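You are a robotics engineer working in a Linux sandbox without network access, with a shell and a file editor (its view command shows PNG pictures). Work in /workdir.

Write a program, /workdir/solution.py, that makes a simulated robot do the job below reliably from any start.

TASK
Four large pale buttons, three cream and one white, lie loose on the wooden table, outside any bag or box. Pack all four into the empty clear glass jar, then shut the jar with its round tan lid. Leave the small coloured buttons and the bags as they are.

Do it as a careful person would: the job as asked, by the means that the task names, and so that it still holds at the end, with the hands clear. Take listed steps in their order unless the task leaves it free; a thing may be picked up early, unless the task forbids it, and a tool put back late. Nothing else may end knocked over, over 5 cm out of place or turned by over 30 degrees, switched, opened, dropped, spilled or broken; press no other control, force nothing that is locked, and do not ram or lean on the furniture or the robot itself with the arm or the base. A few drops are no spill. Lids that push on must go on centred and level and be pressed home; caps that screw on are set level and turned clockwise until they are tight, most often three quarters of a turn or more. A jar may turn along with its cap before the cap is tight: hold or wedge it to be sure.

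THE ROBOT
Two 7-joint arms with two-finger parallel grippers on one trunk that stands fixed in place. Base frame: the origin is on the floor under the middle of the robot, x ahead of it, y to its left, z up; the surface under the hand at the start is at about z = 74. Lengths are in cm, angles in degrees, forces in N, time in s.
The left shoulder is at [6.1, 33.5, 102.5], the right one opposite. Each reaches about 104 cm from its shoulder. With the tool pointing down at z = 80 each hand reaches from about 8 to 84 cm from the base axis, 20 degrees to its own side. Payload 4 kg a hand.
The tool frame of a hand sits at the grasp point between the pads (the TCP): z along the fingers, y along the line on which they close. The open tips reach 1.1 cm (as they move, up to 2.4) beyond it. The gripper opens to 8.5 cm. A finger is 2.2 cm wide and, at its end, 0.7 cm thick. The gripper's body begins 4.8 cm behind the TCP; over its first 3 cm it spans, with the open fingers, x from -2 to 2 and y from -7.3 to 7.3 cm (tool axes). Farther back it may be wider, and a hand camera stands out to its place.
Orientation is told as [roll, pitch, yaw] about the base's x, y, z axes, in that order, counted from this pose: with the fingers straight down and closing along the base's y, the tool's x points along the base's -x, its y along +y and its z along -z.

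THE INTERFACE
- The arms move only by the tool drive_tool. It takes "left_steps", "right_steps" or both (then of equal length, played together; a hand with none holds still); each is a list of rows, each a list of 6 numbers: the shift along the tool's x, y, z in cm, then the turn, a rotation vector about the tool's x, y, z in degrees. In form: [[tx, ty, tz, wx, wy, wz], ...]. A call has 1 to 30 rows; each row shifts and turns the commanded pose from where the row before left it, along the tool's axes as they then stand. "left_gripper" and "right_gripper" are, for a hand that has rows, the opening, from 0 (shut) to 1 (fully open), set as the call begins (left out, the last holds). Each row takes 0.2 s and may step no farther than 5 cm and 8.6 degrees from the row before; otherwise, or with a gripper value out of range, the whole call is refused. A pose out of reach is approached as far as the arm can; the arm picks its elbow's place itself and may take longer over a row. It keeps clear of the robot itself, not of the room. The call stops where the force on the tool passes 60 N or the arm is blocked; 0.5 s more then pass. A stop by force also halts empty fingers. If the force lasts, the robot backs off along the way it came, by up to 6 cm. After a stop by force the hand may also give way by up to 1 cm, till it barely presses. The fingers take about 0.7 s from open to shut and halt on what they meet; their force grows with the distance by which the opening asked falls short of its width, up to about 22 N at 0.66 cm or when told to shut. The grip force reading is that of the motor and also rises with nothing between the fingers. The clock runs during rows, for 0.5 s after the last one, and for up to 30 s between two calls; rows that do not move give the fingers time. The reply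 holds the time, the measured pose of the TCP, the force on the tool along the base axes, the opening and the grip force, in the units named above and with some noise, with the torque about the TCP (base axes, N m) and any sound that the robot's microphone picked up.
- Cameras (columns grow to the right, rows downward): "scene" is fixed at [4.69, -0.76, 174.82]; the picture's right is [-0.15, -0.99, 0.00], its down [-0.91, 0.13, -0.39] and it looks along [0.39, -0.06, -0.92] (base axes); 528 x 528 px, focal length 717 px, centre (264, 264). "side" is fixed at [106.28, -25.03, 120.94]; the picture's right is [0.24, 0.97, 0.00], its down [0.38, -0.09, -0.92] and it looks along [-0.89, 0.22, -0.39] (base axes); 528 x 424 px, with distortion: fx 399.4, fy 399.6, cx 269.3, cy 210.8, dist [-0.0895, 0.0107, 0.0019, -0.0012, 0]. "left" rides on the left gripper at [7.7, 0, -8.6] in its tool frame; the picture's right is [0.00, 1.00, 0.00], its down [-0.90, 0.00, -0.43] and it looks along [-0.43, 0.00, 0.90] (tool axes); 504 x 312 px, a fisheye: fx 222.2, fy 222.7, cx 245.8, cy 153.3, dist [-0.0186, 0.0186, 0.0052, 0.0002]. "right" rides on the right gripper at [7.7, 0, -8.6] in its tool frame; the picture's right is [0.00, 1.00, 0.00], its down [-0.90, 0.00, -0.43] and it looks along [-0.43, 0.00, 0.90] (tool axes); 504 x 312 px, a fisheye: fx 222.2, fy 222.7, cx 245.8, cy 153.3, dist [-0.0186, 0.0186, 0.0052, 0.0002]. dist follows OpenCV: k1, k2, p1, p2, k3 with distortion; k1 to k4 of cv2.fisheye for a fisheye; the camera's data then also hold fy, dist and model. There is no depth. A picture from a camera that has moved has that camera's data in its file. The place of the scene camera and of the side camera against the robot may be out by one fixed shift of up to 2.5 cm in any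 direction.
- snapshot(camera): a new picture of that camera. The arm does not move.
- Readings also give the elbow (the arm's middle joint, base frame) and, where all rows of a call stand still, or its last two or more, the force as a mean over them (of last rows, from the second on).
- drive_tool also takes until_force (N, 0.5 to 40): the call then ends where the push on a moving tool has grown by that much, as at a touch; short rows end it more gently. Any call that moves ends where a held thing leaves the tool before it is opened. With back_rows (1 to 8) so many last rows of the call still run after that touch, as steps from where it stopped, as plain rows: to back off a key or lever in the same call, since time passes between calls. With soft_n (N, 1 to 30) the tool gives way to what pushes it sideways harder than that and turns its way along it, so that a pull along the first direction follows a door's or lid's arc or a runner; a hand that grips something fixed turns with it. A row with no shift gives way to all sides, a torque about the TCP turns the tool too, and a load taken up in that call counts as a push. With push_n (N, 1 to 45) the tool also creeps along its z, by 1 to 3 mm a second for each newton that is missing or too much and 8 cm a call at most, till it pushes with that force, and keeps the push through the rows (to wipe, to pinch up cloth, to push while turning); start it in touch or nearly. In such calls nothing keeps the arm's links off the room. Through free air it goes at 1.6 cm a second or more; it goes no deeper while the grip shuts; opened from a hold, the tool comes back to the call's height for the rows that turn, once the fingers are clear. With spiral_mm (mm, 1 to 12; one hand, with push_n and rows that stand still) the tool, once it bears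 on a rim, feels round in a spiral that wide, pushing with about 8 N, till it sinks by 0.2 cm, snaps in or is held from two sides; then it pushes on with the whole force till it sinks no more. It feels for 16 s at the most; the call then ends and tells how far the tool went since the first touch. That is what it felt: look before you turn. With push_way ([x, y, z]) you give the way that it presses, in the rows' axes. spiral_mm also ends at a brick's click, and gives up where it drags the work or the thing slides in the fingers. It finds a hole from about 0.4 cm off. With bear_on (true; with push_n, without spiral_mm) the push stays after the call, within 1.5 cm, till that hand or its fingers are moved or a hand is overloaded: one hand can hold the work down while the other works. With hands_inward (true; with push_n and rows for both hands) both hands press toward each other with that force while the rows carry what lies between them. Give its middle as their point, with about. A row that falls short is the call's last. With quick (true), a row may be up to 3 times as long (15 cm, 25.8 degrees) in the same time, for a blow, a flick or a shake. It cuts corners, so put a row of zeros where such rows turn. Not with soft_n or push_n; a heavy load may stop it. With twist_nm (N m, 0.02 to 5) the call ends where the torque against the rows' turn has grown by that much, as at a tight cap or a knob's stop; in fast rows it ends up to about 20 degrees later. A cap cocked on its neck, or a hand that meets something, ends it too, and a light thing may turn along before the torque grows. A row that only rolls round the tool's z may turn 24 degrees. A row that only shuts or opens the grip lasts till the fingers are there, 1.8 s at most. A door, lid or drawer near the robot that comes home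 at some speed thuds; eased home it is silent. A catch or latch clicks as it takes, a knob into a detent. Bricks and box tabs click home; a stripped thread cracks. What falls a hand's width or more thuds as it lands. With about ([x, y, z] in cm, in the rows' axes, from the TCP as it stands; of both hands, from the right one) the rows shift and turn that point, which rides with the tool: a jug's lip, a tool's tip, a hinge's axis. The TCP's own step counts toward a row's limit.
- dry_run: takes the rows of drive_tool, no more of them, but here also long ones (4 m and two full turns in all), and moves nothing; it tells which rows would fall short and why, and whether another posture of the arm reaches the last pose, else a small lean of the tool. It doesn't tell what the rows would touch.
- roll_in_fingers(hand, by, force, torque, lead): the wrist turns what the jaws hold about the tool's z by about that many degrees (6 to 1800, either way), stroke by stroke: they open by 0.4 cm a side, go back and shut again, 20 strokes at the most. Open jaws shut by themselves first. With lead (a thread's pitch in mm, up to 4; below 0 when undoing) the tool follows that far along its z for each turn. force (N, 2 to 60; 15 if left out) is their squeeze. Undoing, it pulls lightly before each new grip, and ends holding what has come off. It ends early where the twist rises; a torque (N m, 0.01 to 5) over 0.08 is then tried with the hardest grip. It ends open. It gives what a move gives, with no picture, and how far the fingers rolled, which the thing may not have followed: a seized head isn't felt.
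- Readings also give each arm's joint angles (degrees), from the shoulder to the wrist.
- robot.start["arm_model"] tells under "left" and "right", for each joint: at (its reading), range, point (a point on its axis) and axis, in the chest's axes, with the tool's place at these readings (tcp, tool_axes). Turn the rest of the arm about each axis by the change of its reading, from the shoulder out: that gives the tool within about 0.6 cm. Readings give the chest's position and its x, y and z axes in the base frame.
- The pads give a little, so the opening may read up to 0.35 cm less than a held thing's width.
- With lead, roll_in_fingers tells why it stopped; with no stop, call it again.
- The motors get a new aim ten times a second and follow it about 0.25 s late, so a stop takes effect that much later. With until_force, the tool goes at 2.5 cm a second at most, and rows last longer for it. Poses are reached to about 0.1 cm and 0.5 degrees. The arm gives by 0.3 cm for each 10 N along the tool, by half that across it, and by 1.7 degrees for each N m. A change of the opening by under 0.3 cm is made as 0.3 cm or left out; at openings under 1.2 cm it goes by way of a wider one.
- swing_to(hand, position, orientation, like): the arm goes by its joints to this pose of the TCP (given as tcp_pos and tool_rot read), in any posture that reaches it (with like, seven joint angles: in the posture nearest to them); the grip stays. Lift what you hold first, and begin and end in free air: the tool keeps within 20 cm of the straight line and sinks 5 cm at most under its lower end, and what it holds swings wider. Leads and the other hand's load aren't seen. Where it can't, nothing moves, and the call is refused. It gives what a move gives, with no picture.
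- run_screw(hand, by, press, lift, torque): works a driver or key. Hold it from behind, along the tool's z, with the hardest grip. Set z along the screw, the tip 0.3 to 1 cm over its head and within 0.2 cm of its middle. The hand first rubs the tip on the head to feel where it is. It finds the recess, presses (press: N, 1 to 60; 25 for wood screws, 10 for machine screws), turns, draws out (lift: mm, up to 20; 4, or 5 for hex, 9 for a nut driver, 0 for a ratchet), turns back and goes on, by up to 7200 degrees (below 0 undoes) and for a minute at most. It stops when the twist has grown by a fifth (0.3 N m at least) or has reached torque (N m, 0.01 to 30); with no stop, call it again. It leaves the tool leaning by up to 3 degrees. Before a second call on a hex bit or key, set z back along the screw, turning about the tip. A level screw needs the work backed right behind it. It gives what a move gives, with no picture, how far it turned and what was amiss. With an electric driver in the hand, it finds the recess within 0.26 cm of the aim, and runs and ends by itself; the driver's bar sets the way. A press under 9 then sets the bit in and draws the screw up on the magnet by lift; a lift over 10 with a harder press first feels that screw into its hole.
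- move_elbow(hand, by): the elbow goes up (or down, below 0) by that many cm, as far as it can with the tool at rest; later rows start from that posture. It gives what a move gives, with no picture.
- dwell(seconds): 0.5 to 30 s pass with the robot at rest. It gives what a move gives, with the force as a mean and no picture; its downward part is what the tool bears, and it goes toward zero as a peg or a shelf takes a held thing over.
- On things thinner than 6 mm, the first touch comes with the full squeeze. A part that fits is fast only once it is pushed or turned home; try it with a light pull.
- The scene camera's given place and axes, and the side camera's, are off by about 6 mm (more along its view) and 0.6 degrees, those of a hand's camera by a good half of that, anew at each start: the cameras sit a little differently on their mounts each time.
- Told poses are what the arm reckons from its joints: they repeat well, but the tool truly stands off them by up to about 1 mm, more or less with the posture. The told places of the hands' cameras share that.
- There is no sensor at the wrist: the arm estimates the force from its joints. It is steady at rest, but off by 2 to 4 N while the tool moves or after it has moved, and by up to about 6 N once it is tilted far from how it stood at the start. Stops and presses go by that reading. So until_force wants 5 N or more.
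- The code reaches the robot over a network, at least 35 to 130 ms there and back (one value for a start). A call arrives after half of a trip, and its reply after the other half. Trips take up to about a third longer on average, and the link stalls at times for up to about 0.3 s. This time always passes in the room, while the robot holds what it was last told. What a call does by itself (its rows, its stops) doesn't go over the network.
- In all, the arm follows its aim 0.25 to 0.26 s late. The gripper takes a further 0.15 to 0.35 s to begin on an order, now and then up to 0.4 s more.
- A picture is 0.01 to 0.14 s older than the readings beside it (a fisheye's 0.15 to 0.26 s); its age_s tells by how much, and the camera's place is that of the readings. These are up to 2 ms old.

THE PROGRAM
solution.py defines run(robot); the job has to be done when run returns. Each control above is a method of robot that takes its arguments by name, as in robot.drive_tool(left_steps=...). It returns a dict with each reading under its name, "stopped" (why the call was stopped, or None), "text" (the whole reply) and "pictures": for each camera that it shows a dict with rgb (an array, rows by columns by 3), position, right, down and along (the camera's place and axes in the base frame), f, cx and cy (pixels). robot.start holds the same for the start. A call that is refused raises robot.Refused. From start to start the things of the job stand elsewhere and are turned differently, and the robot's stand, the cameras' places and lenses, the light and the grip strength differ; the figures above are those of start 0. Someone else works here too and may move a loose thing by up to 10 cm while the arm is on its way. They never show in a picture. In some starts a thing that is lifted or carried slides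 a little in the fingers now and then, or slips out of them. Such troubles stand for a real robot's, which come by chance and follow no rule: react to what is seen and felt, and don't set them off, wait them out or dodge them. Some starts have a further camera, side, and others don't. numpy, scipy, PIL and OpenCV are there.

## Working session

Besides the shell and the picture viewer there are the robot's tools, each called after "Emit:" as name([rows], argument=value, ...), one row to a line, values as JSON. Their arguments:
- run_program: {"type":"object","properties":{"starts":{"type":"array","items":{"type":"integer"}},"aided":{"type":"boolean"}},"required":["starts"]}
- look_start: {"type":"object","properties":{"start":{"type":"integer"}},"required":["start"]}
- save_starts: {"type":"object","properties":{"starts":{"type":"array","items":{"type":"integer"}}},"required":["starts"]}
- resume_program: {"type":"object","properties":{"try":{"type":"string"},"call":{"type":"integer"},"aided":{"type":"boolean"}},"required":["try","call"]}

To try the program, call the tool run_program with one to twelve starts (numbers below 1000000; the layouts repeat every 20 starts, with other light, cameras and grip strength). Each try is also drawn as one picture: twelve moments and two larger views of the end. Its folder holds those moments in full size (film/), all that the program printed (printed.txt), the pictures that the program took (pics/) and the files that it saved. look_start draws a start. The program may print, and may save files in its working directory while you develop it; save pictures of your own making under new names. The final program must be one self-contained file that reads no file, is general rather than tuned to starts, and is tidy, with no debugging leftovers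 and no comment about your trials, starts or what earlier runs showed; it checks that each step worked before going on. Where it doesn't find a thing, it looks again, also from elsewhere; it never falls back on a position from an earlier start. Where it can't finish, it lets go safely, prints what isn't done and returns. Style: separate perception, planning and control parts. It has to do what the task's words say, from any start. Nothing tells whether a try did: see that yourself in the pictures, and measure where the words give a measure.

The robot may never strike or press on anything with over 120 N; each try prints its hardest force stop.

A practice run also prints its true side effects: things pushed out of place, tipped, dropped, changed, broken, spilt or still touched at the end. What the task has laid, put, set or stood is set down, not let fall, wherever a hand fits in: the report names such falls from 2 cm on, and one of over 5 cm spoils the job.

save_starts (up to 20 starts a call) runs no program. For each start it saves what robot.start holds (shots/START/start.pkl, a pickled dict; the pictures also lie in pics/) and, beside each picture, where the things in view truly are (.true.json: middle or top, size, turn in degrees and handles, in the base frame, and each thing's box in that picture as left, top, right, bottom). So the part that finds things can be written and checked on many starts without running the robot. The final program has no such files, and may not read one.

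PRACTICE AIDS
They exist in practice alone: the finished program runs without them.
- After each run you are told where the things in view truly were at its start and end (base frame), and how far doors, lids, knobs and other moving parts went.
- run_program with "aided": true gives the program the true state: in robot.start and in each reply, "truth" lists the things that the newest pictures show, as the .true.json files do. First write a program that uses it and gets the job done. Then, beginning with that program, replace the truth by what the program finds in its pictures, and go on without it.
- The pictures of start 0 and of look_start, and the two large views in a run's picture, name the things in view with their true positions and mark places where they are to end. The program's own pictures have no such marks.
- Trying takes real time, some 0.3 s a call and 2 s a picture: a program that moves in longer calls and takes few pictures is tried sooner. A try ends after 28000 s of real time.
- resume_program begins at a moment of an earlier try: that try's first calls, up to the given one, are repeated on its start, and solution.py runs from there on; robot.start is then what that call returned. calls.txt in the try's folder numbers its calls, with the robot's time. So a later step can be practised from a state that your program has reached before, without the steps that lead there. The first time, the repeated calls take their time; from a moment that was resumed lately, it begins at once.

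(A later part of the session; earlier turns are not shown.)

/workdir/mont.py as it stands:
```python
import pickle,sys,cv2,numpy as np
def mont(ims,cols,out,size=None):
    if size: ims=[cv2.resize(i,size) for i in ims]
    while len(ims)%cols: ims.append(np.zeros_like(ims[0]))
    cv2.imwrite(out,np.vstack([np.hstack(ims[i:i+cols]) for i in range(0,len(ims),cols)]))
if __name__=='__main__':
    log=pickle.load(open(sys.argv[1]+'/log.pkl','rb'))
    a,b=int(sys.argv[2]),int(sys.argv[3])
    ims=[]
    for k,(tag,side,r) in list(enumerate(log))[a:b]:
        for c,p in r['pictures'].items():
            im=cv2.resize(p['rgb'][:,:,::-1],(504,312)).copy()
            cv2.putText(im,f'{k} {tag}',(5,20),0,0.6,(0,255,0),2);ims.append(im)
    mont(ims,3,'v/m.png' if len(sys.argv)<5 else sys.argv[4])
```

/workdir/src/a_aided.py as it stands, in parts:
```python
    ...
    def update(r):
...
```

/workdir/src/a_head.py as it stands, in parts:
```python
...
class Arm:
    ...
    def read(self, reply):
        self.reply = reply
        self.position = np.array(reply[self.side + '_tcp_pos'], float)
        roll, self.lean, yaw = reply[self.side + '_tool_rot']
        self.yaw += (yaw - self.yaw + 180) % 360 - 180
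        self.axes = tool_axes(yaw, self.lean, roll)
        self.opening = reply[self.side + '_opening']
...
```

View /workdir/v/m.png

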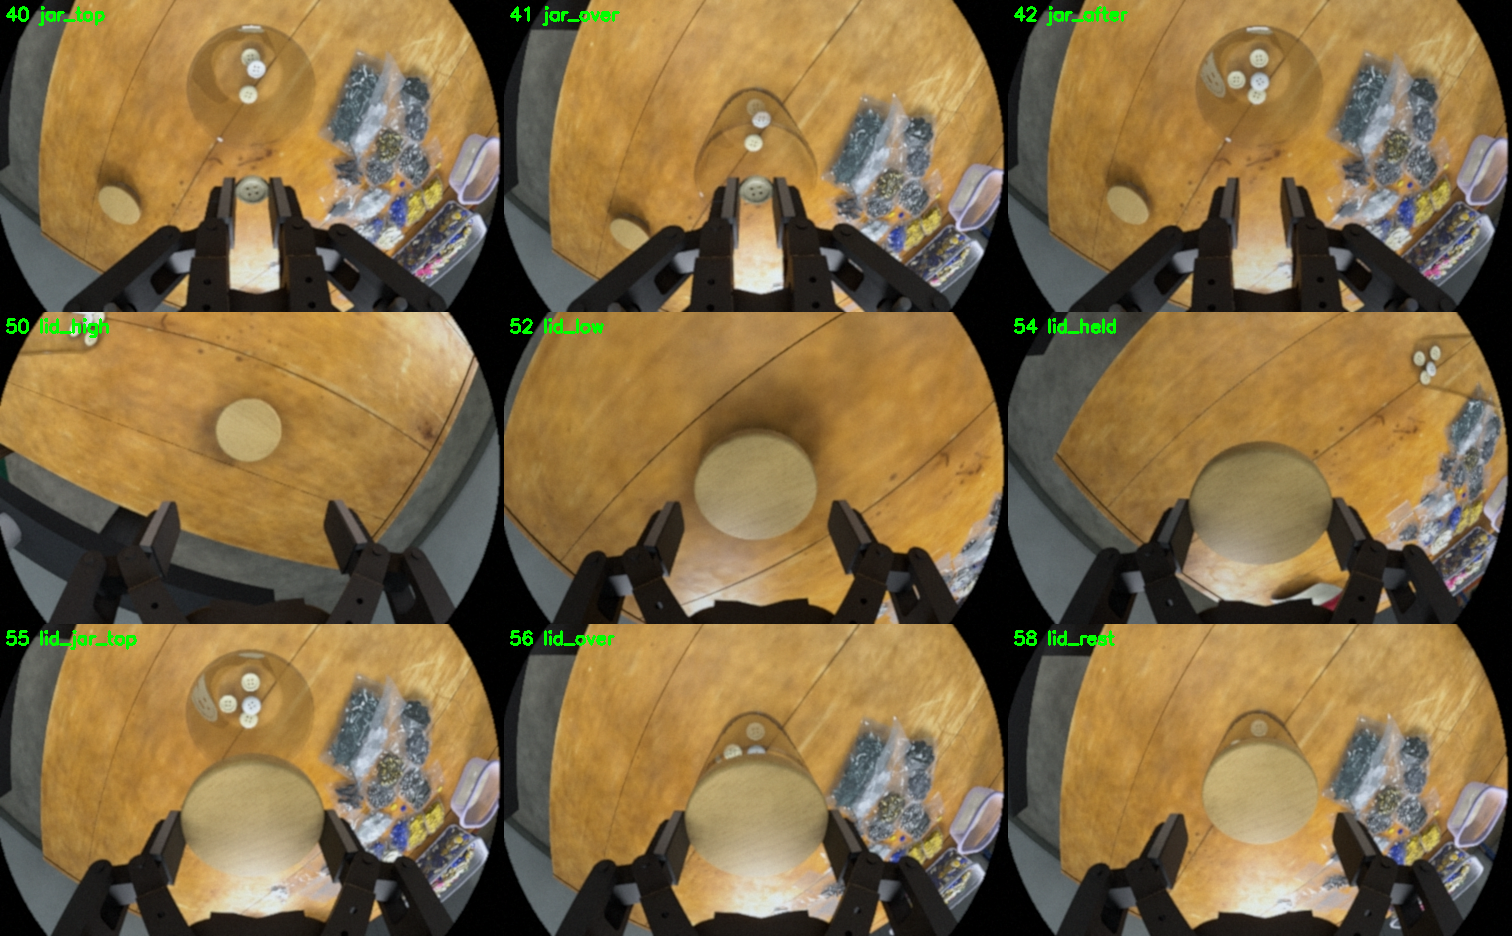

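```bash
mkdir -p /workdir/dev && cd /workdir && cat > src/p0_head.py <<'E'
"""Pack the four loose pale buttons into the glass jar and press its lid home.

Lengths are in cm, angles in degrees and forces in N, in the robot's base frame.
"""
from collections import namedtuple

import cv2
import numpy as np
from scipy.ndimage import gaussian_filter1d, maximum_filter
from scipy.optimize import least_squares
from scipy.spatial.transform import Rotation

TABLE_Z = 74.0
BUTTON_COUNT = 4
BUTTON_RADIUS, BUTTON_HEIGHT = 1.02, 0.4
JAR_RADIUS, JAR_HEIGHT = 4.0, 13.1
LID_RADIUS, LID_HEIGHT, LID_FLANGE = 4.0, 2.0, 1.25
BUTTON_Z = TABLE_Z + BUTTON_HEIGHT
RIM_Z = TABLE_Z + JAR_HEIGHT
LID_Z = TABLE_Z + LID_HEIGHT
E
cat > src/p1_view.py <<'E'


# ---------------------------------------------------------------- perception

Circle = namedtuple('Circle', 'centre radius support contrast')


def directions(count):
    angles = np.arange(count) * 2 * np.pi / count
    return np.stack([np.cos(angles), np.sin(angles)], axis=1)


def at_height(xy, z):
    xy = np.asarray(xy, float)
    return np.concatenate([xy, np.broadcast_to(z, xy.shape[:-1])[..., None]], axis=-1)


def distance(a, b):
    return float(np.linalg.norm(np.asarray(a)[:2] - np.asarray(b)[:2]))


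class View:
    """A picture, as logarithms of its colours, with the model of its camera."""

    def __init__(self, picture):
        self.picture = picture
        self.image = np.log(np.asarray(picture['rgb'], np.float32) + 12)
        self.position = np.array(picture['position'], float)
        self.axes = np.array([picture['right'], picture['down'], picture['along']], float)

    def project(self, points):
        """Columns and rows of the points; NaN for those that the picture cannot show."""
        lens = self.picture
        x, y, z = np.moveaxis((points - self.position) @ self.axes.T, -1, 0)
        off_axis = np.arctan2(np.hypot(x, y), z)
        if lens.get('model') == 'fisheye':
            bent = off_axis * np.polyval(np.r_[lens['dist'][::-1], 1.0], off_axis ** 2)
            scale = bent / np.maximum(np.hypot(x, y), 1e-9)
            x, y, shown = x * scale, y * scale, off_axis < 1.08
        else:
            x, y, shown = x / np.maximum(z, 1e-6), y / np.maximum(z, 1e-6), off_axis < 0.8
            if lens.get('dist') is not None:
                k1, k2, p1, p2, k3 = lens['dist']
                r2 = x * x + y * y
                scale = 1 + r2 * (k1 + r2 * (k2 + r2 * k3))
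                x, y = (x * scale + 2 * p1 * x * y + p2 * (r2 + 2 * x * x),
                        y * scale + p1 * (r2 + 2 * y * y) + 2 * p2 * x * y)
        pixels = np.stack([lens['f'] * x + lens['cx'], lens.get('fy', lens['f']) * y + lens['cy']], axis=-1)
        return np.where(shown[..., None], pixels, np.nan)

    def sample(self, points):
        """The log colours at a two-dimensional array of points; NaN where out of sight."""
        pixels = np.nan_to_num(self.project(points), nan=-9.0).astype(np.float32)
        return cv2.remap(self.image, pixels, None, cv2.INTER_LINEAR,
                         borderMode=cv2.BORDER_CONSTANT, borderValue=(np.nan,) * 3)

    def pixel_size(self, point):
        return float(np.linalg.norm(point - self.position)) / self.picture['f']
E
cat > dev/data.py <<'E'
import pickle,glob,sys,numpy as np,cv2
sys.path.insert(0,'/workdir')
def load(parts):
    g={}
    exec('\n'.join(open('/workdir/src/'+p).read() for p in parts),g);return g
def logs(pat='00[678]_*'):
    for d in sorted(glob.glob('/workdir/runs/'+pat)):
        try: yield d.split('/')[-1],pickle.load(open(d+'/log.pkl','rb'))
        except FileNotFoundError: pass
def true(e,name): return [np.array(t['centre']) for t in e['truth'] if t['name']==name and 'centre' in t]
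def show(L): return np.clip(np.exp(np.nan_to_num(L))-12,0,255).astype(np.uint8)[...,::-1].copy()
E
cat > dev/t1.py <<'E'
from data import *
from mont import mont
globals().update(load(['p0_head.py','p1_view.py']))
ims=[]
for name,log in logs():
    if name in('006_start3','006_start5'):continue
    row=[]
    for tag,obj,z,h in (('jar_top','glass storage jar',RIM_Z,5.5),('lid_jar_top','glass storage jar',RIM_Z,5.5),('lid_high','lid',LID_Z,5.5),('lid_held','lid',None,6.5),('button_high','large button',BUTTON_Z,2.5),('button_low','large button',BUTTON_Z,2.5)):
        e=[e for e in log if e['tag']==tag][-1 if tag=='lid_held' else 0];v=View(e['pic']);c=min(true(e,obj),key=lambda c:distance(c,e['tcp']))
        g=np.linspace(-h,h,140);P=at_height(np.stack(np.meshgrid(c[0]+g,c[1]+g),-1),z or c[2]+1)
        row.append(show(v.sample(P)))
    ims.append(np.vstack(row))
cv2.imwrite('/workdir/v/m.png',np.hstack(ims))
E
cd dev && python t1.py
```

```text
(no output)
```

View /workdir/v/m.png

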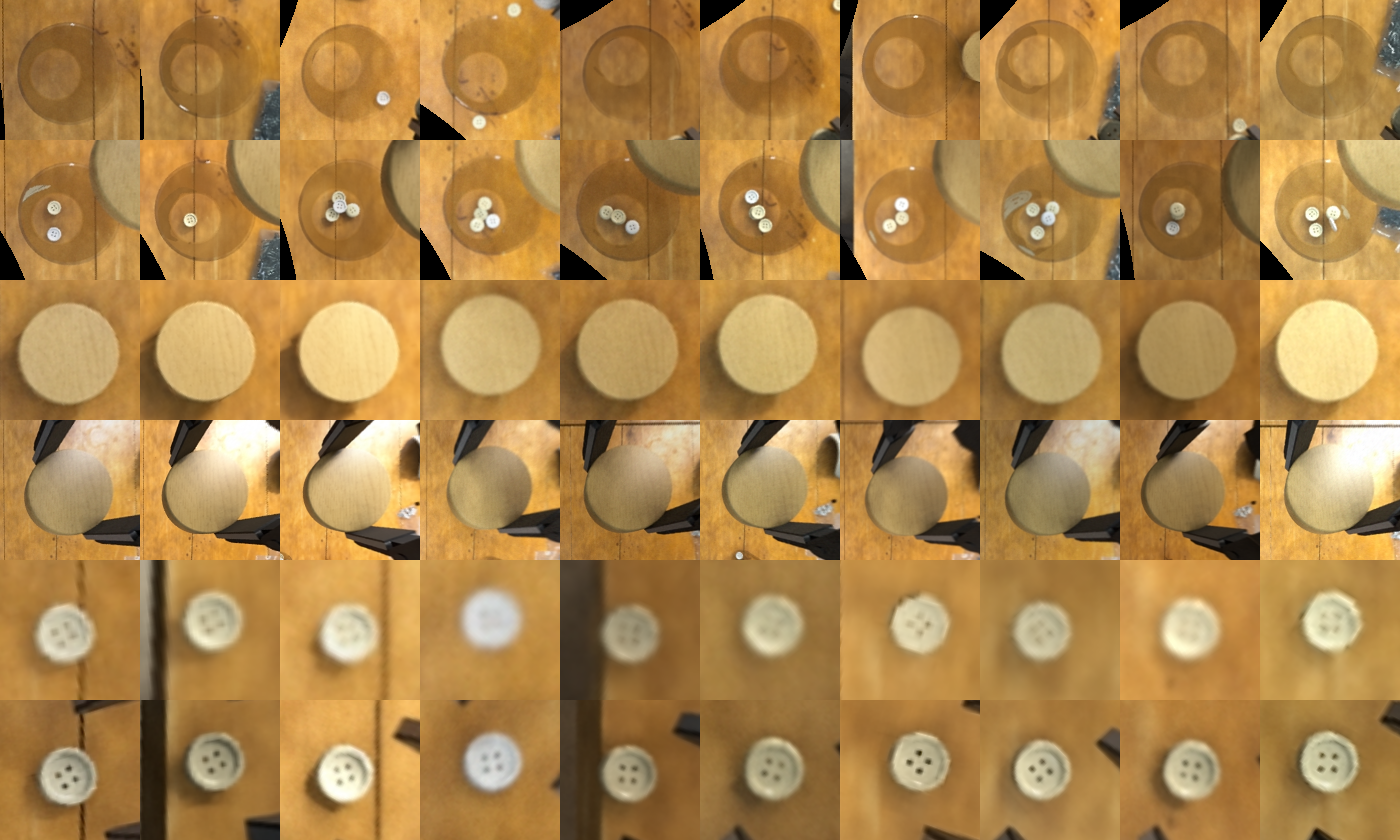

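```bash
cd /workdir && cat > src/p2_circle.py <<'E'


class Plan:
    """A rectangle of a level plane as one camera sees it, drawn as from straight above."""

    def __init__(self, view, low, high, z, cell):
        self.view, self.z, self.cell = view, z, cell
        xs, ys = (np.arange(a, b + cell / 2, cell) for a, b in zip(low, high))
        self.points = np.stack(np.meshgrid(xs, ys, indexing='ij'), axis=-1)
        self.colours = view.sample(at_height(self.points, z))

    def shifted(self, layer, offset):
        """The layer's value at this offset from every cell."""
        shift = np.float32([[1, 0, offset[1] / self.cell], [0, 1, offset[0] / self.cell]])
        return cv2.warpAffine(layer, shift, layer.shape[1::-1], flags=cv2.INTER_LINEAR | cv2.WARP_INVERSE_MAP,
                              borderMode=cv2.BORDER_CONSTANT, borderValue=(np.nan,) * 3)

    def ring(self, layer, radius, count):
        return np.stack([self.shifted(layer, radius * way) for way in directions(count)])

    def outline(self, weights, radius, gap, count):
        """For every cell as a circle's middle and every direction: inside less outside."""
        layer = self.colours @ np.float32(weights)
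        return self.ring(layer, radius - gap, count) - self.ring(layer, radius + gap, count)


def peaks(score, points, spacing, least):
    """The local maxima of a map as (score, place), the best first."""
    score = np.nan_to_num(score, nan=-9.0)
    rows, columns = np.nonzero((score == maximum_filter(score, spacing)) & (score > least))
    return sorted(((float(score[i, j]), points[i, j]) for i, j in zip(rows, columns)), key=lambda peak: -peak[0])


def edge_offsets(view, points, normals, weights, span):
    """How far along its normal the strongest edge lies from each point, and its strength."""
    pixel = view.pixel_size(points.mean(axis=0))
    steps = np.arange(-span - 3 * pixel, span + 3 * pixel, pixel / 4)
    profile = np.exp(view.sample(points[:, None] + steps[None, :, None] * normals[:, None]))
    fall = -gaussian_filter1d(profile, 3.5, axis=1, order=1) / profile.mean(axis=(1, 2))[:, None, None]
    fall = np.linalg.norm(fall, axis=2) if weights is None else fall @ np.asarray(weights)
    strength = np.nan_to_num(fall) * np.exp(-0.5 * (steps / span) ** 2)
    best = strength.argmax(axis=1)
    return steps[best], 12 * np.nan_to_num(fall)[np.arange(len(best)), best]


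def fit_circle(view, xy, z, radius, weights, least):
    """Fit a level circle to the edge that runs near the given one."""
    ways = directions(72)
    terms = np.c_[ways, np.ones(len(ways))]
    state = np.r_[xy[:2], radius]
    pixel = view.pixel_size(at_height(state[:2], z))
    for span in (4 * pixel, 2.5 * pixel, 2 * pixel):
        points = at_height(state[:2] + state[2] * ways, z)
        offsets, strength = edge_offsets(view, points, at_height(ways, 0.0), weights, span)
        trust = np.clip(strength / least - 0.5, 0, 1)
        change = np.zeros(3)
        for scale in (3.0, 1.5, 0.8, 0.6):
            weight = trust / (1 + ((offsets - terms @ change) / (scale * pixel)) ** 2) ** 2
            change = np.linalg.solve(terms.T * weight @ terms + 0.05 * np.eye(3), terms.T @ (weight * offsets))
        state = state + change
    on_edge = (np.abs(offsets - terms @ change) < pixel) & (strength > least)
    return Circle(state[:2], state[2], on_edge.mean(), float(np.median(strength)))
E
cat > dev/t2.py <<'E'
from data import *
globals().update(load(['p0_head.py','p1_view.py','p2_circle.py']))
np.set_printoptions(precision=2,suppress=True,linewidth=200)
SP={'jar':('glass storage jar',RIM_Z,4.0,(-0.6,-0.4,0),0.03),'lid':('lid',LID_Z,4.0,(0,0.2,1.0),0.08),'but':('large button',BUTTON_Z-0.05,1.02,(0,0,1),0.15)}
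K={'jar_top':'jar','jar_after':'jar','lid_jar_top':'jar','lid_high':'lid','button_high':'but','button_low':'but','cal':'but'}
out=[]
for name,log in logs():
    for k,e in enumerate(log):
        if e['tag'] not in K: continue
        obj,z,r,w,least=SP[K[e['tag']]];v=View(e['pic'])
        c=min(true(e,obj),key=lambda c:distance(c,e['tcp']),default=None)
        if c is None or distance(c,e['tcp'])>7 or c[2]>81: continue
        P=Plan(v,c[:2]-r-1.5,c[:2]+r+1.5,z,0.1)
        s=np.nanmean(np.tanh(P.outline(w,r,0.2,32)/(2*least)),0) if 0 else np.nan_to_num(np.tanh(P.outline(w,r,0.2,32)/(2*least))).mean(0)
        s0,xy=peaks(s,P.points,5,-1)[0]
        C=fit_circle(v,xy,z,r,w,least)
        out.append(dict(run=name,k=k,tag=e['tag'],kind=K[e['tag']],cam=e['cam'],C=C,true=c,z=z,pos=v.position,axes=v.axes,tool=e['axes'],s0=s0))
pickle.dump([{**o,'C':tuple(o['C'])} for o in out],open('/tmp/fits.pkl','wb'))
for t in K:
    o=[x for x in out if x['tag']==t]
    f=lambda a:np.percentile(a,[0,10,50,90,100])
    print(t,len(o),'r',f([x['C'].radius for x in o]),'sup',f([x['C'].support for x in o]),'con',f([x['C'].contrast for x in o]),'s0',f([x['s0'] for x in o]),'err',f([distance(x['C'].centre,x['true']) for x in o]))
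E
cd dev && python t2.py
```

```text
jar_top 37 r [3.89 3.9  4.   4.12 4.16] sup [0.67 0.75 0.93 0.98 1.  ] con [0.14 0.16 0.2  0.24 0.29] s0 [0.77 0.8  0.88 0.95 0.97] err [0.03 0.08 0.3  0.43 0.52]
jar_after 37 r [3.89 3.89 4.   4.1  4.14] sup [0.65 0.73 0.9  0.97 0.99] con [0.14 0.15 0.2  0.22 0.3 ] s0 [0.79 0.81 0.87 0.96 0.97] err [0.02 0.08 0.31 0.42 0.49]
lid_jar_top 12 r [3.89 3.94 3.98 4.04 4.12] sup [0.58 0.64 0.85 0.86 0.86] con [0.15 0.16 0.2  0.25 0.28] s0 [0.74 0.76 0.88 0.92 0.92] err [0.06 0.08 0.37 0.45 0.46]
lid_high 26 r [3.88 3.89 3.93 3.98 4.01] sup [1. 1. 1. 1. 1.] con [0.34 0.37 0.5  0.58 0.66] s0 [0.99 0.99 1.   1.   1.  ] err [0.05 0.11 0.35 0.48 0.54]
button_high 60 r [1.01 1.02 1.04 1.06 1.07] sup [1. 1. 1. 1. 1.] con [0.52 0.54 0.6  0.76 0.88] s0 [0.97 0.98 0.99 0.99 1.  ] err [0.04 0.08 0.24 0.46 0.51]
button_low 42 r [0.99 1.01 1.03 1.06 1.08] sup [0.71 1.   1.   1.   1.  ] con [0.39 0.51 0.6  0.73 0.91] s0 [0.9  0.98 0.99 1.   1.  ] err [0.04 0.08 0.26 0.5  0.56]
cal 36 r [1.   1.03 1.04 1.07 1.09] sup [1. 1. 1. 1. 1.] con [0.48 0.52 0.58 0.72 0.79] s0 [0.93 0.94 0.97 0.99 0.99] err [0.05 0.07 0.3  0.56 0.88]
```

```bash
cd /workdir && cat > dev/t3.py <<'E'
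from data import *
from scipy.optimize import least_squares
from scipy.spatial.transform import Rotation
np.set_printoptions(precision=2,suppress=True,linewidth=200)
F=pickle.load(open('/tmp/fits.pkl','rb'))
R0={'jar':4.0,'lid':3.94,'but':1.04}
def place(o,m):
    ray=o['axes']@(np.r_[o['C'][0],o['z']]-o['pos'])
    pos=o['pos']+m[:3]@o['axes'];d=Rotation.from_rotvec(m[3:],degrees=True).apply(ray)@o['axes']
    s=(o['z']-pos[2])/d[2]
    return pos[:2]+s*d[:2],s*o['C'][1]
allr={};
for use_r in (0,1):
  errs={}
  for run,cam in sorted({(o['run'],o['cam']) for o in F}):
    O=[o for o in F if o['run']==run and o['cam']==cam]
    ids=[tuple(np.round(o['true'][:2]/3)) +(o['kind'],round(o['true'][0]*10) if o['kind']!='jar' else 0) for o in O]
    def res(m):
        P=[place(o,m) for o in O];r=[m[:3]/0.25,m[3:]/0.3]
        for i in set(ids):
            p=np.array([q[0] for q,j in zip(P,ids) if j==i]);r.append(((p-p.mean(0))/0.05).ravel())
        if use_r: r.append([(q[1]-R0[o['kind']])/0.04 for q,o in zip(P,O) if o['kind']=='jar'])
        return np.concatenate(r)
    s=least_squares(res,np.zeros(6));m=s.x
    for o in O:
        p,r=place(o,m);errs.setdefault(o['tag'],[]).append(np.r_[np.linalg.norm(p-o['true'][:2]),r,(p-o['true'][:2])@o['tool'][:2,:2]])
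    if use_r: print(run,cam,len(O),m,'rms',s.fun[6:].std()*0.05)
  for t,e in errs.items():
    e=np.array(e);print(use_r,t,np.percentile(e[:,0],[50,90,100]),'r %.3f %.3f'%(e[:,1].mean(),e[:,1].std()),'bias',e[:,2:].mean(0),e[:,2:].std(0))
E
cd dev && python t3.py
```

```text
0 button_high [0.17 0.28 0.37] r 1.038 0.013 bias [-0.06 -0.03] [0.14 0.12]
0 cal [0.17 0.24 0.32] r 1.044 0.018 bias [0.03 0.02] [0.13 0.12]
0 button_low [0.17 0.26 0.3 ] r 1.027 0.017 bias [-0.05 -0.03] [0.14 0.11]
0 jar_top [0.18 0.37 0.46] r 3.986 0.062 bias [-0.05  0.  ] [0.19 0.12]
0 jar_after [0.18 0.34 0.48] r 3.978 0.066 bias [-0.04  0.01] [0.19 0.11]
0 lid_high [0.15 0.26 0.29] r 3.941 0.020 bias [-0.01  0.03] [0.11 0.13]
0 lid_jar_top [0.17 0.27 0.28] r 4.000 0.050 bias [-0.05 -0.01] [0.15 0.09]
006_start1 right 14 [-0.16  0.1   0.09 -0.17  0.13  0.12] rms 0.053461816259378764
006_start2 left 7 [ 0.07 -0.21 -0.11 -0.27  0.1   0.03] rms 0.025217624476256528
006_start2 right 3 [ 0.07  0.2   0.15 -0.17  0.05  0.01] rms 0.005516990460416138
006_start3 left 7 [-0.19 -0.14 -0.41 -0.12  0.18  0.12] rms 0.02885561820364458
006_start3 right 3 [-0.06  0.15  0.16 -0.14 -0.04 -0.01] rms 0.006013030165972147
006_start5 right 14 [ 0.09 -0.11 -0.13  0.05  0.24  0.09] rms 0.0205097015379472
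007_start3 left 11 [-0.25 -0.14 -0.44 -0.11  0.34  0.21] rms 0.02178626460616897
007_start3 right 14 [-0.01  0.15  0.16 -0.15 -0.2  -0.06] rms 0.021948390625841616
007_start5 left 7 [ 0.44 -0.06 -0.08 -0.04  0.35  0.07] rms 0.01624492689290648
007_start5 right 18 [ 0.04 -0.1  -0.16 -0.04  0.36  0.11] rms 0.025385762508571736
007_start8 left 11 [-0.04 -0.07 -0.35 -0.28 -0.04 -0.01] rms 0.02394021598584463
007_start8 right 14 [ 0.1   0.13  0.42 -0.09 -0.04 -0.06] rms 0.023812772170579505
007_start9 left 19 [-0.04  0.05  0.23 -0.12 -0.18  0.17] rms 0.06204730071400556
007_start9 right 3 [ 0.31 -0.06 -0.11  0.07  0.2   0.03] rms 0.005619538742150501
008_start10 left 11 [ 0.3  -0.2   0.31 -0.05 -0.01 -0.05] rms 0.029448917320627543
008_start10 right 20 [-0.38  0.13 -0.34  0.07 -0.1  -0.08] rms 0.026765465889673674
008_start14 left 15 [-0.31  0.11  0.2  -0.33 -0.23 -0.02] rms 0.03444375427205575
008_start14 right 12 [-0.36  0.11 -0.01  0.14  0.07  0.08] rms 0.029858105437366583
008_start15 left 19 [ 0.16 -0.11  0.03 -0.24 -0.07 -0.03] rms 0.018045820446862273
008_start15 right 3 [-0.02  0.3  -0.06 -0.18 -0.01 -0.  ] rms 0.005260542120701391
008_start17 left 11 [-0.01 -0.03  0.2   0.16  0.25 -0.04] rms 0.04857325170174825
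008_start17 right 14 [ 0.25 -0.11  0.04 -0.52  0.03 -0.01] rms 0.025452317997705073
1 button_high [0.17 0.28 0.4 ] r 1.040 0.015 bias [-0.06 -0.03] [0.14 0.12]
1 cal [0.16 0.24 0.31] r 1.046 0.020 bias [0.03 0.02] [0.13 0.12]
1 button_low [0.18 0.29 0.36] r 1.031 0.018 bias [-0.06 -0.03] [0.15 0.11]
1 jar_top [0.19 0.34 0.47] r 4.001 0.038 bias [-0.03  0.  ] [0.19 0.12]
1 jar_after [0.18 0.33 0.41] r 3.992 0.032 bias [-0.03  0.01] [0.19 0.11]
1 lid_high [0.15 0.26 0.29] r 3.941 0.023 bias [-0.01  0.03] [0.11 0.13]
1 lid_jar_top [0.19 0.28 0.35] r 4.001 0.020 bias [-0.05 -0.01] [0.18 0.09]
```

```bash
cd /workdir && cat > dev/t4.py <<'E'
exec(open('t3.py').read().split('allr={}')[0])
for run,cam in sorted({(o['run'],o['cam']) for o in F}):
    O=[o for o in F if o['run']==run and o['cam']==cam]
    if len(O)<7: continue
    def res(m,base):
        r=[m[:3]/1,m[3:6]/1,m[6:]/(1 if base else 1e-4)]
        r+=[(place(o,m[:6])[0]+m[6:]-o['true'][:2])/0.05 for o in O]
        return np.concatenate(r)
    a=least_squares(res,np.zeros(8),args=(0,));b=least_squares(res,np.zeros(8),args=(1,))
    print(run,cam,a.x[:6],'rms %.3f'%(a.fun[8:].std()*.05),'|',b.x,'rms %.3f'%(b.fun[8:].std()*.05))
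E
cd dev && python t4.py
```

```text
006_start1 right [-0.35  0.04  0.54 -0.13  0.59 -0.77] rms 0.054 | [-0.28  0.15  0.54  0.09  0.54 -0.67 -0.06 -0.07] rms 0.044
006_start2 left [ 0.14 -0.24  0.78 -0.1   0.33 -0.38] rms 0.080 | [-0.06 -0.06  0.76  0.29  0.49 -0.53 -0.06  0.19] rms 0.025
006_start3 left [-0.26 -0.03 -0.38 -0.02  0.36 -0.44] rms 0.049 | [-0.32 -0.18 -0.42 -0.18  0.54 -0.3   0.11  0.06] rms 0.028
006_start5 right [ 0.18 -0.38 -0.32 -0.32 -0.06 -0.01] rms 0.084 | [ 0.07 -0.13 -0.24 -0.03  0.24  0.25 -0.15  0.13] rms 0.023
007_start3 left [-0.36 -0.04 -0.53 -0.08  0.54 -0.36] rms 0.045 | [-0.36 -0.19 -0.56 -0.23  0.64 -0.2   0.12  0.06] rms 0.022
007_start3 right [ 0.15 -0.06  0.19 -0.34 -0.55 -0.45] rms 0.085 | [ 0.01  0.17  0.23 -0.07 -0.21 -0.14 -0.16  0.11] rms 0.027
007_start5 left [ 0.07 -0.23 -0.4  -0.14  1.02 -0.11] rms 0.098 | [ 0.41 -0.14 -0.3  -0.27  0.48 -0.18  0.05 -0.25] rms 0.017
007_start5 right [ 0.09 -0.33 -0.32 -0.3   0.19 -0.29] rms 0.096 | [ 0.04 -0.11 -0.2  -0.06  0.35  0.23 -0.15  0.16] rms 0.030
007_start8 left [-0.08 -0.38 -0.89 -0.86  0.05  0.08] rms 0.038 | [-0.06 -0.27 -0.82 -0.79  0.07 -0.32 -0.06 -0.09] rms 0.024
007_start8 right [ 0.26 -0.11  0.32 -0.31 -0.34 -0.57] rms 0.094 | [ 0.09  0.15  0.45 -0.06  0.06 -0.35 -0.1   0.22] rms 0.027
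007_start9 left [ 0.09 -0.19  0.79 -0.34  0.09 -0.57] rms 0.119 | [-0.17  0.05  0.79  0.14  0.23 -0.53 -0.24  0.14] rms 0.057
008_start10 left [ 0.34 -0.37  0.17 -0.34  0.06  0.04] rms 0.053 | [ 0.34 -0.21  0.2  -0.12 -0.06 -0.1  -0.12  0.02] rms 0.032
008_start10 right [-0.51  0.2  -0.32  0.04  0.24 -0.3 ] rms 0.079 | [-0.41  0.1  -0.41 -0.02 -0.02 -0.12  0.07 -0.09] rms 0.069
008_start14 left [-0.25 -0.08  0.11 -0.76  0.06 -0.59] rms 0.068 | [-0.37  0.12  0.14 -0.41  0.09 -0.68 -0.16  0.04] rms 0.042
008_start14 right [-0.17  0.21 -0.06  0.41 -0.27  0.4 ] rms 0.060 | [-0.36  0.14  0.    0.2   0.03  0.31  0.1   0.07] rms 0.041
008_start15 left [-0.04 -0.01 -0.04 -0.1   0.33 -0.59] rms 0.054 | [ 0.1  -0.12 -0.01 -0.32  0.2  -0.66  0.08 -0.09] rms 0.024
008_start17 left [ 0.16  0.23  0.66  0.5   0.24 -1.23] rms 0.089 | [-0.15  0.11  0.54  0.54  0.69 -0.84  0.08  0.24] rms 0.040
008_start17 right [0.05 0.1  0.97 0.02 0.27 0.15] rms 0.057 | [ 0.26  0.08  0.95  0.15 -0.06  0.13 -0.07 -0.14] rms 0.025
```

```bash
cd /workdir && cat > dev/t4.py <<'E'
exec(open('t3.py').read().split('allr={}')[0])
def place2(o,m,tilt):
    tcp=o['pos']-o['tool']@[7.7,0,-8.6]
    T=Rotation.from_rotvec(np.r_[tilt,0],degrees=True)
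    ray=o['axes']@(np.r_[o['C'][0],o['z']]-o['pos'])
    pos=tcp+T.apply(o['pos']+m[:3]@o['axes']-tcp);d=T.apply(Rotation.from_rotvec(m[3:],degrees=True).apply(ray)@o['axes'])
    s=(o['z']-pos[2])/d[2]
    return pos[:2]+s*d[:2],s*o['C'][1]
for run,cam in sorted({(o['run'],o['cam']) for o in F}):
    O=[o for o in F if o['run']==run and o['cam']==cam]
    if len(O)<10: continue
    def res(m,base):
        r=[m[:3]/1,m[3:6]/1,m[6:8]/(1 if base else 1e-4),m[8:]]
        r+=[(place2(o,m[:6],m[8:])[0]+m[6:8]-o['true'][:2])/0.05 for o in O]
        return np.concatenate(r)
    a=least_squares(res,np.zeros(10),args=(0,));b=least_squares(res,np.zeros(10),args=(1,))
    print(run,cam,a.x[:6],a.x[8:],'rms %.3f'%(a.fun[10:].std()*.05),'|',b.x[6:],'rms %.3f'%(b.fun[10:].std()*.05))
    if (run,cam)==('007_start8','right'):
        for o,r in zip(O,a.fun[10:].reshape(-1,2)*.05): print('    ',o['tag'],o['pos'],np.degrees(np.arctan2(-o['tool'][1,0],-o['tool'][0,0])).round(),r)
E
cd dev && python t4.py
```

```text
006_start1 right [-0.38  0.07  0.53 -0.06  0.73 -0.58] [-0.15  0.21] rms 0.048 | [-0.05 -0.15  0.29  0.04] rms 0.042
006_start5 right [ 0.07 -0.4  -0.31 -0.54  0.22  0.53] [0.4 0.4] rms 0.040 | [-0.17  0.17 -0.13 -0.08] rms 0.022
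007_start3 left [-0.41 -0.01 -0.53  0.12  0.71 -0.05] [ 0.21 -0.3 ] rms 0.028 | [ 0.17 -0.    0.19  0.2 ] rms 0.019
007_start3 right [ 0.03 -0.08  0.18 -0.58 -0.28  0.21] [0.36 0.47] rms 0.036 | [-0.13  0.11  0.02  0.09] rms 0.027
007_start5 right [-0.01 -0.38 -0.26 -0.62  0.46  0.35] [0.53 0.46] rms 0.050 | [-0.16  0.15  0.05 -0.03] rms 0.029
007_start8 left [-0.06 -0.41 -0.86 -1.04  0.03 -0.12] [-0.21  0.13] rms 0.030 | [-0.15 -0.23  0.45 -0.26] rms 0.017
007_start8 right [ 0.14 -0.17  0.37 -0.71 -0.06 -0.13] [0.64 0.26] rms 0.040 | [-0.12  0.28 -0.22 -0.07] rms 0.025
     button_high [ 44.95 -28.98 101.56] -52.0 [0.05 0.  ]
     cal [ 57.33 -34.02 101.59] -172.0 [-0.01  0.  ]
     cal [ 52.53 -27.9  113.53] -112.0 [-0.09  0.01]
     button_high [ 44.99 -29.01 101.58] -52.0 [ 0.04 -0.03]
     button_low [ 45.   -29.09  87.89] -52.0 [-0.01 -0.01]
     jar_top [ 63.04  -0.07 100.44] -52.0 [-0.02  0.03]
     jar_after [ 62.97  -0.1  100.62] -52.0 [ 0.03 -0.01]
     button_high [ 70.69 -23.92 101.04] -47.0 [0.   0.01]
     button_low [ 70.77 -24.04  87.44] -47.0 [-0.04 -0.08]
     jar_top [ 62.85  -0.1  100.53] -52.0 [-0.   -0.01]
     jar_after [ 62.95  -0.11 100.52] -52.0 [-0.01 -0.02]
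     lid_high [ 54.57 -22.81 101.56] -44.0 [-0.02  0.07]
     lid_high [ 67.56 -26.09 101.53] -164.0 [ 0.1  -0.06]
     lid_jar_top [ 62.98  -0.04 100.5 ] -52.0 [ 0.02 -0.01]
007_start9 left [ 0.15 -0.04  0.71  0.02 -0.4  -0.77] [0.5  0.79] rms 0.052 | [-0.15  0.01  0.48  0.38] rms 0.045
008_start10 left [ 0.4  -0.36  0.17 -0.41 -0.16 -0.27] [0.02 0.36] rms 0.031 | [-0.05  0.03 -0.07  0.21] rms 0.030
008_start10 right [-0.45  0.24 -0.38  0.26  0.04 -0.06] [-0.28 -0.2 ] rms 0.070 | [ 0.11 -0.01 -0.25  0.12] rms 0.069
008_start14 left [-0.21 -0.02  0.09 -0.63 -0.19 -0.82] [0.14 0.42] rms 0.046 | [-0.19 -0.07  0.36 -0.09] rms 0.039
008_start14 right [-0.19  0.13 -0.03  0.16 -0.32  0.31] [ 0.22 -0.31] rms 0.041 | [ 0.04  0.09 -0.06 -0.19] rms 0.040
008_start15 left [-0.05 -0.07 -0.01 -0.24  0.44 -0.57] [-0.2  -0.21] rms 0.039 | [ 0.08 -0.15  0.19  0.01] rms 0.021
008_start17 left [ 0.08  0.36  0.6   1.02  0.27 -0.83] [ 0.65 -0.16] rms 0.053 | [ 0.15  0.27 -0.11  0.22] rms 0.038
008_start17 right [0.08 0.19 0.93 0.4  0.33 0.09] [-0.41  0.26] rms 0.023 | [ 0.03 -0.1  -0.1   0.34] rms 0.021
```

```bash
cd /workdir && cat > dev/t5.py <<'E'
from data import *
from mont import mont
ims=[]
for name,log in logs('00[78]_start[3589]')  :
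    for tag in ('lid_low','button_high','lid_shut'):
        e=[e for e in log if e['tag']==tag][0]
        im=e['pic']['rgb'][150:260,140:360,::-1]
        im=(255*(im/255.)**0.7).astype(np.uint8)
        ims.append(cv2.resize(im,None,fx=2.4,fy=2.4,interpolation=cv2.INTER_CUBIC))
mont(ims[:9],3,'/workdir/v/m.png')
E
cd dev && python t5.py
```

```text
(no output)
```

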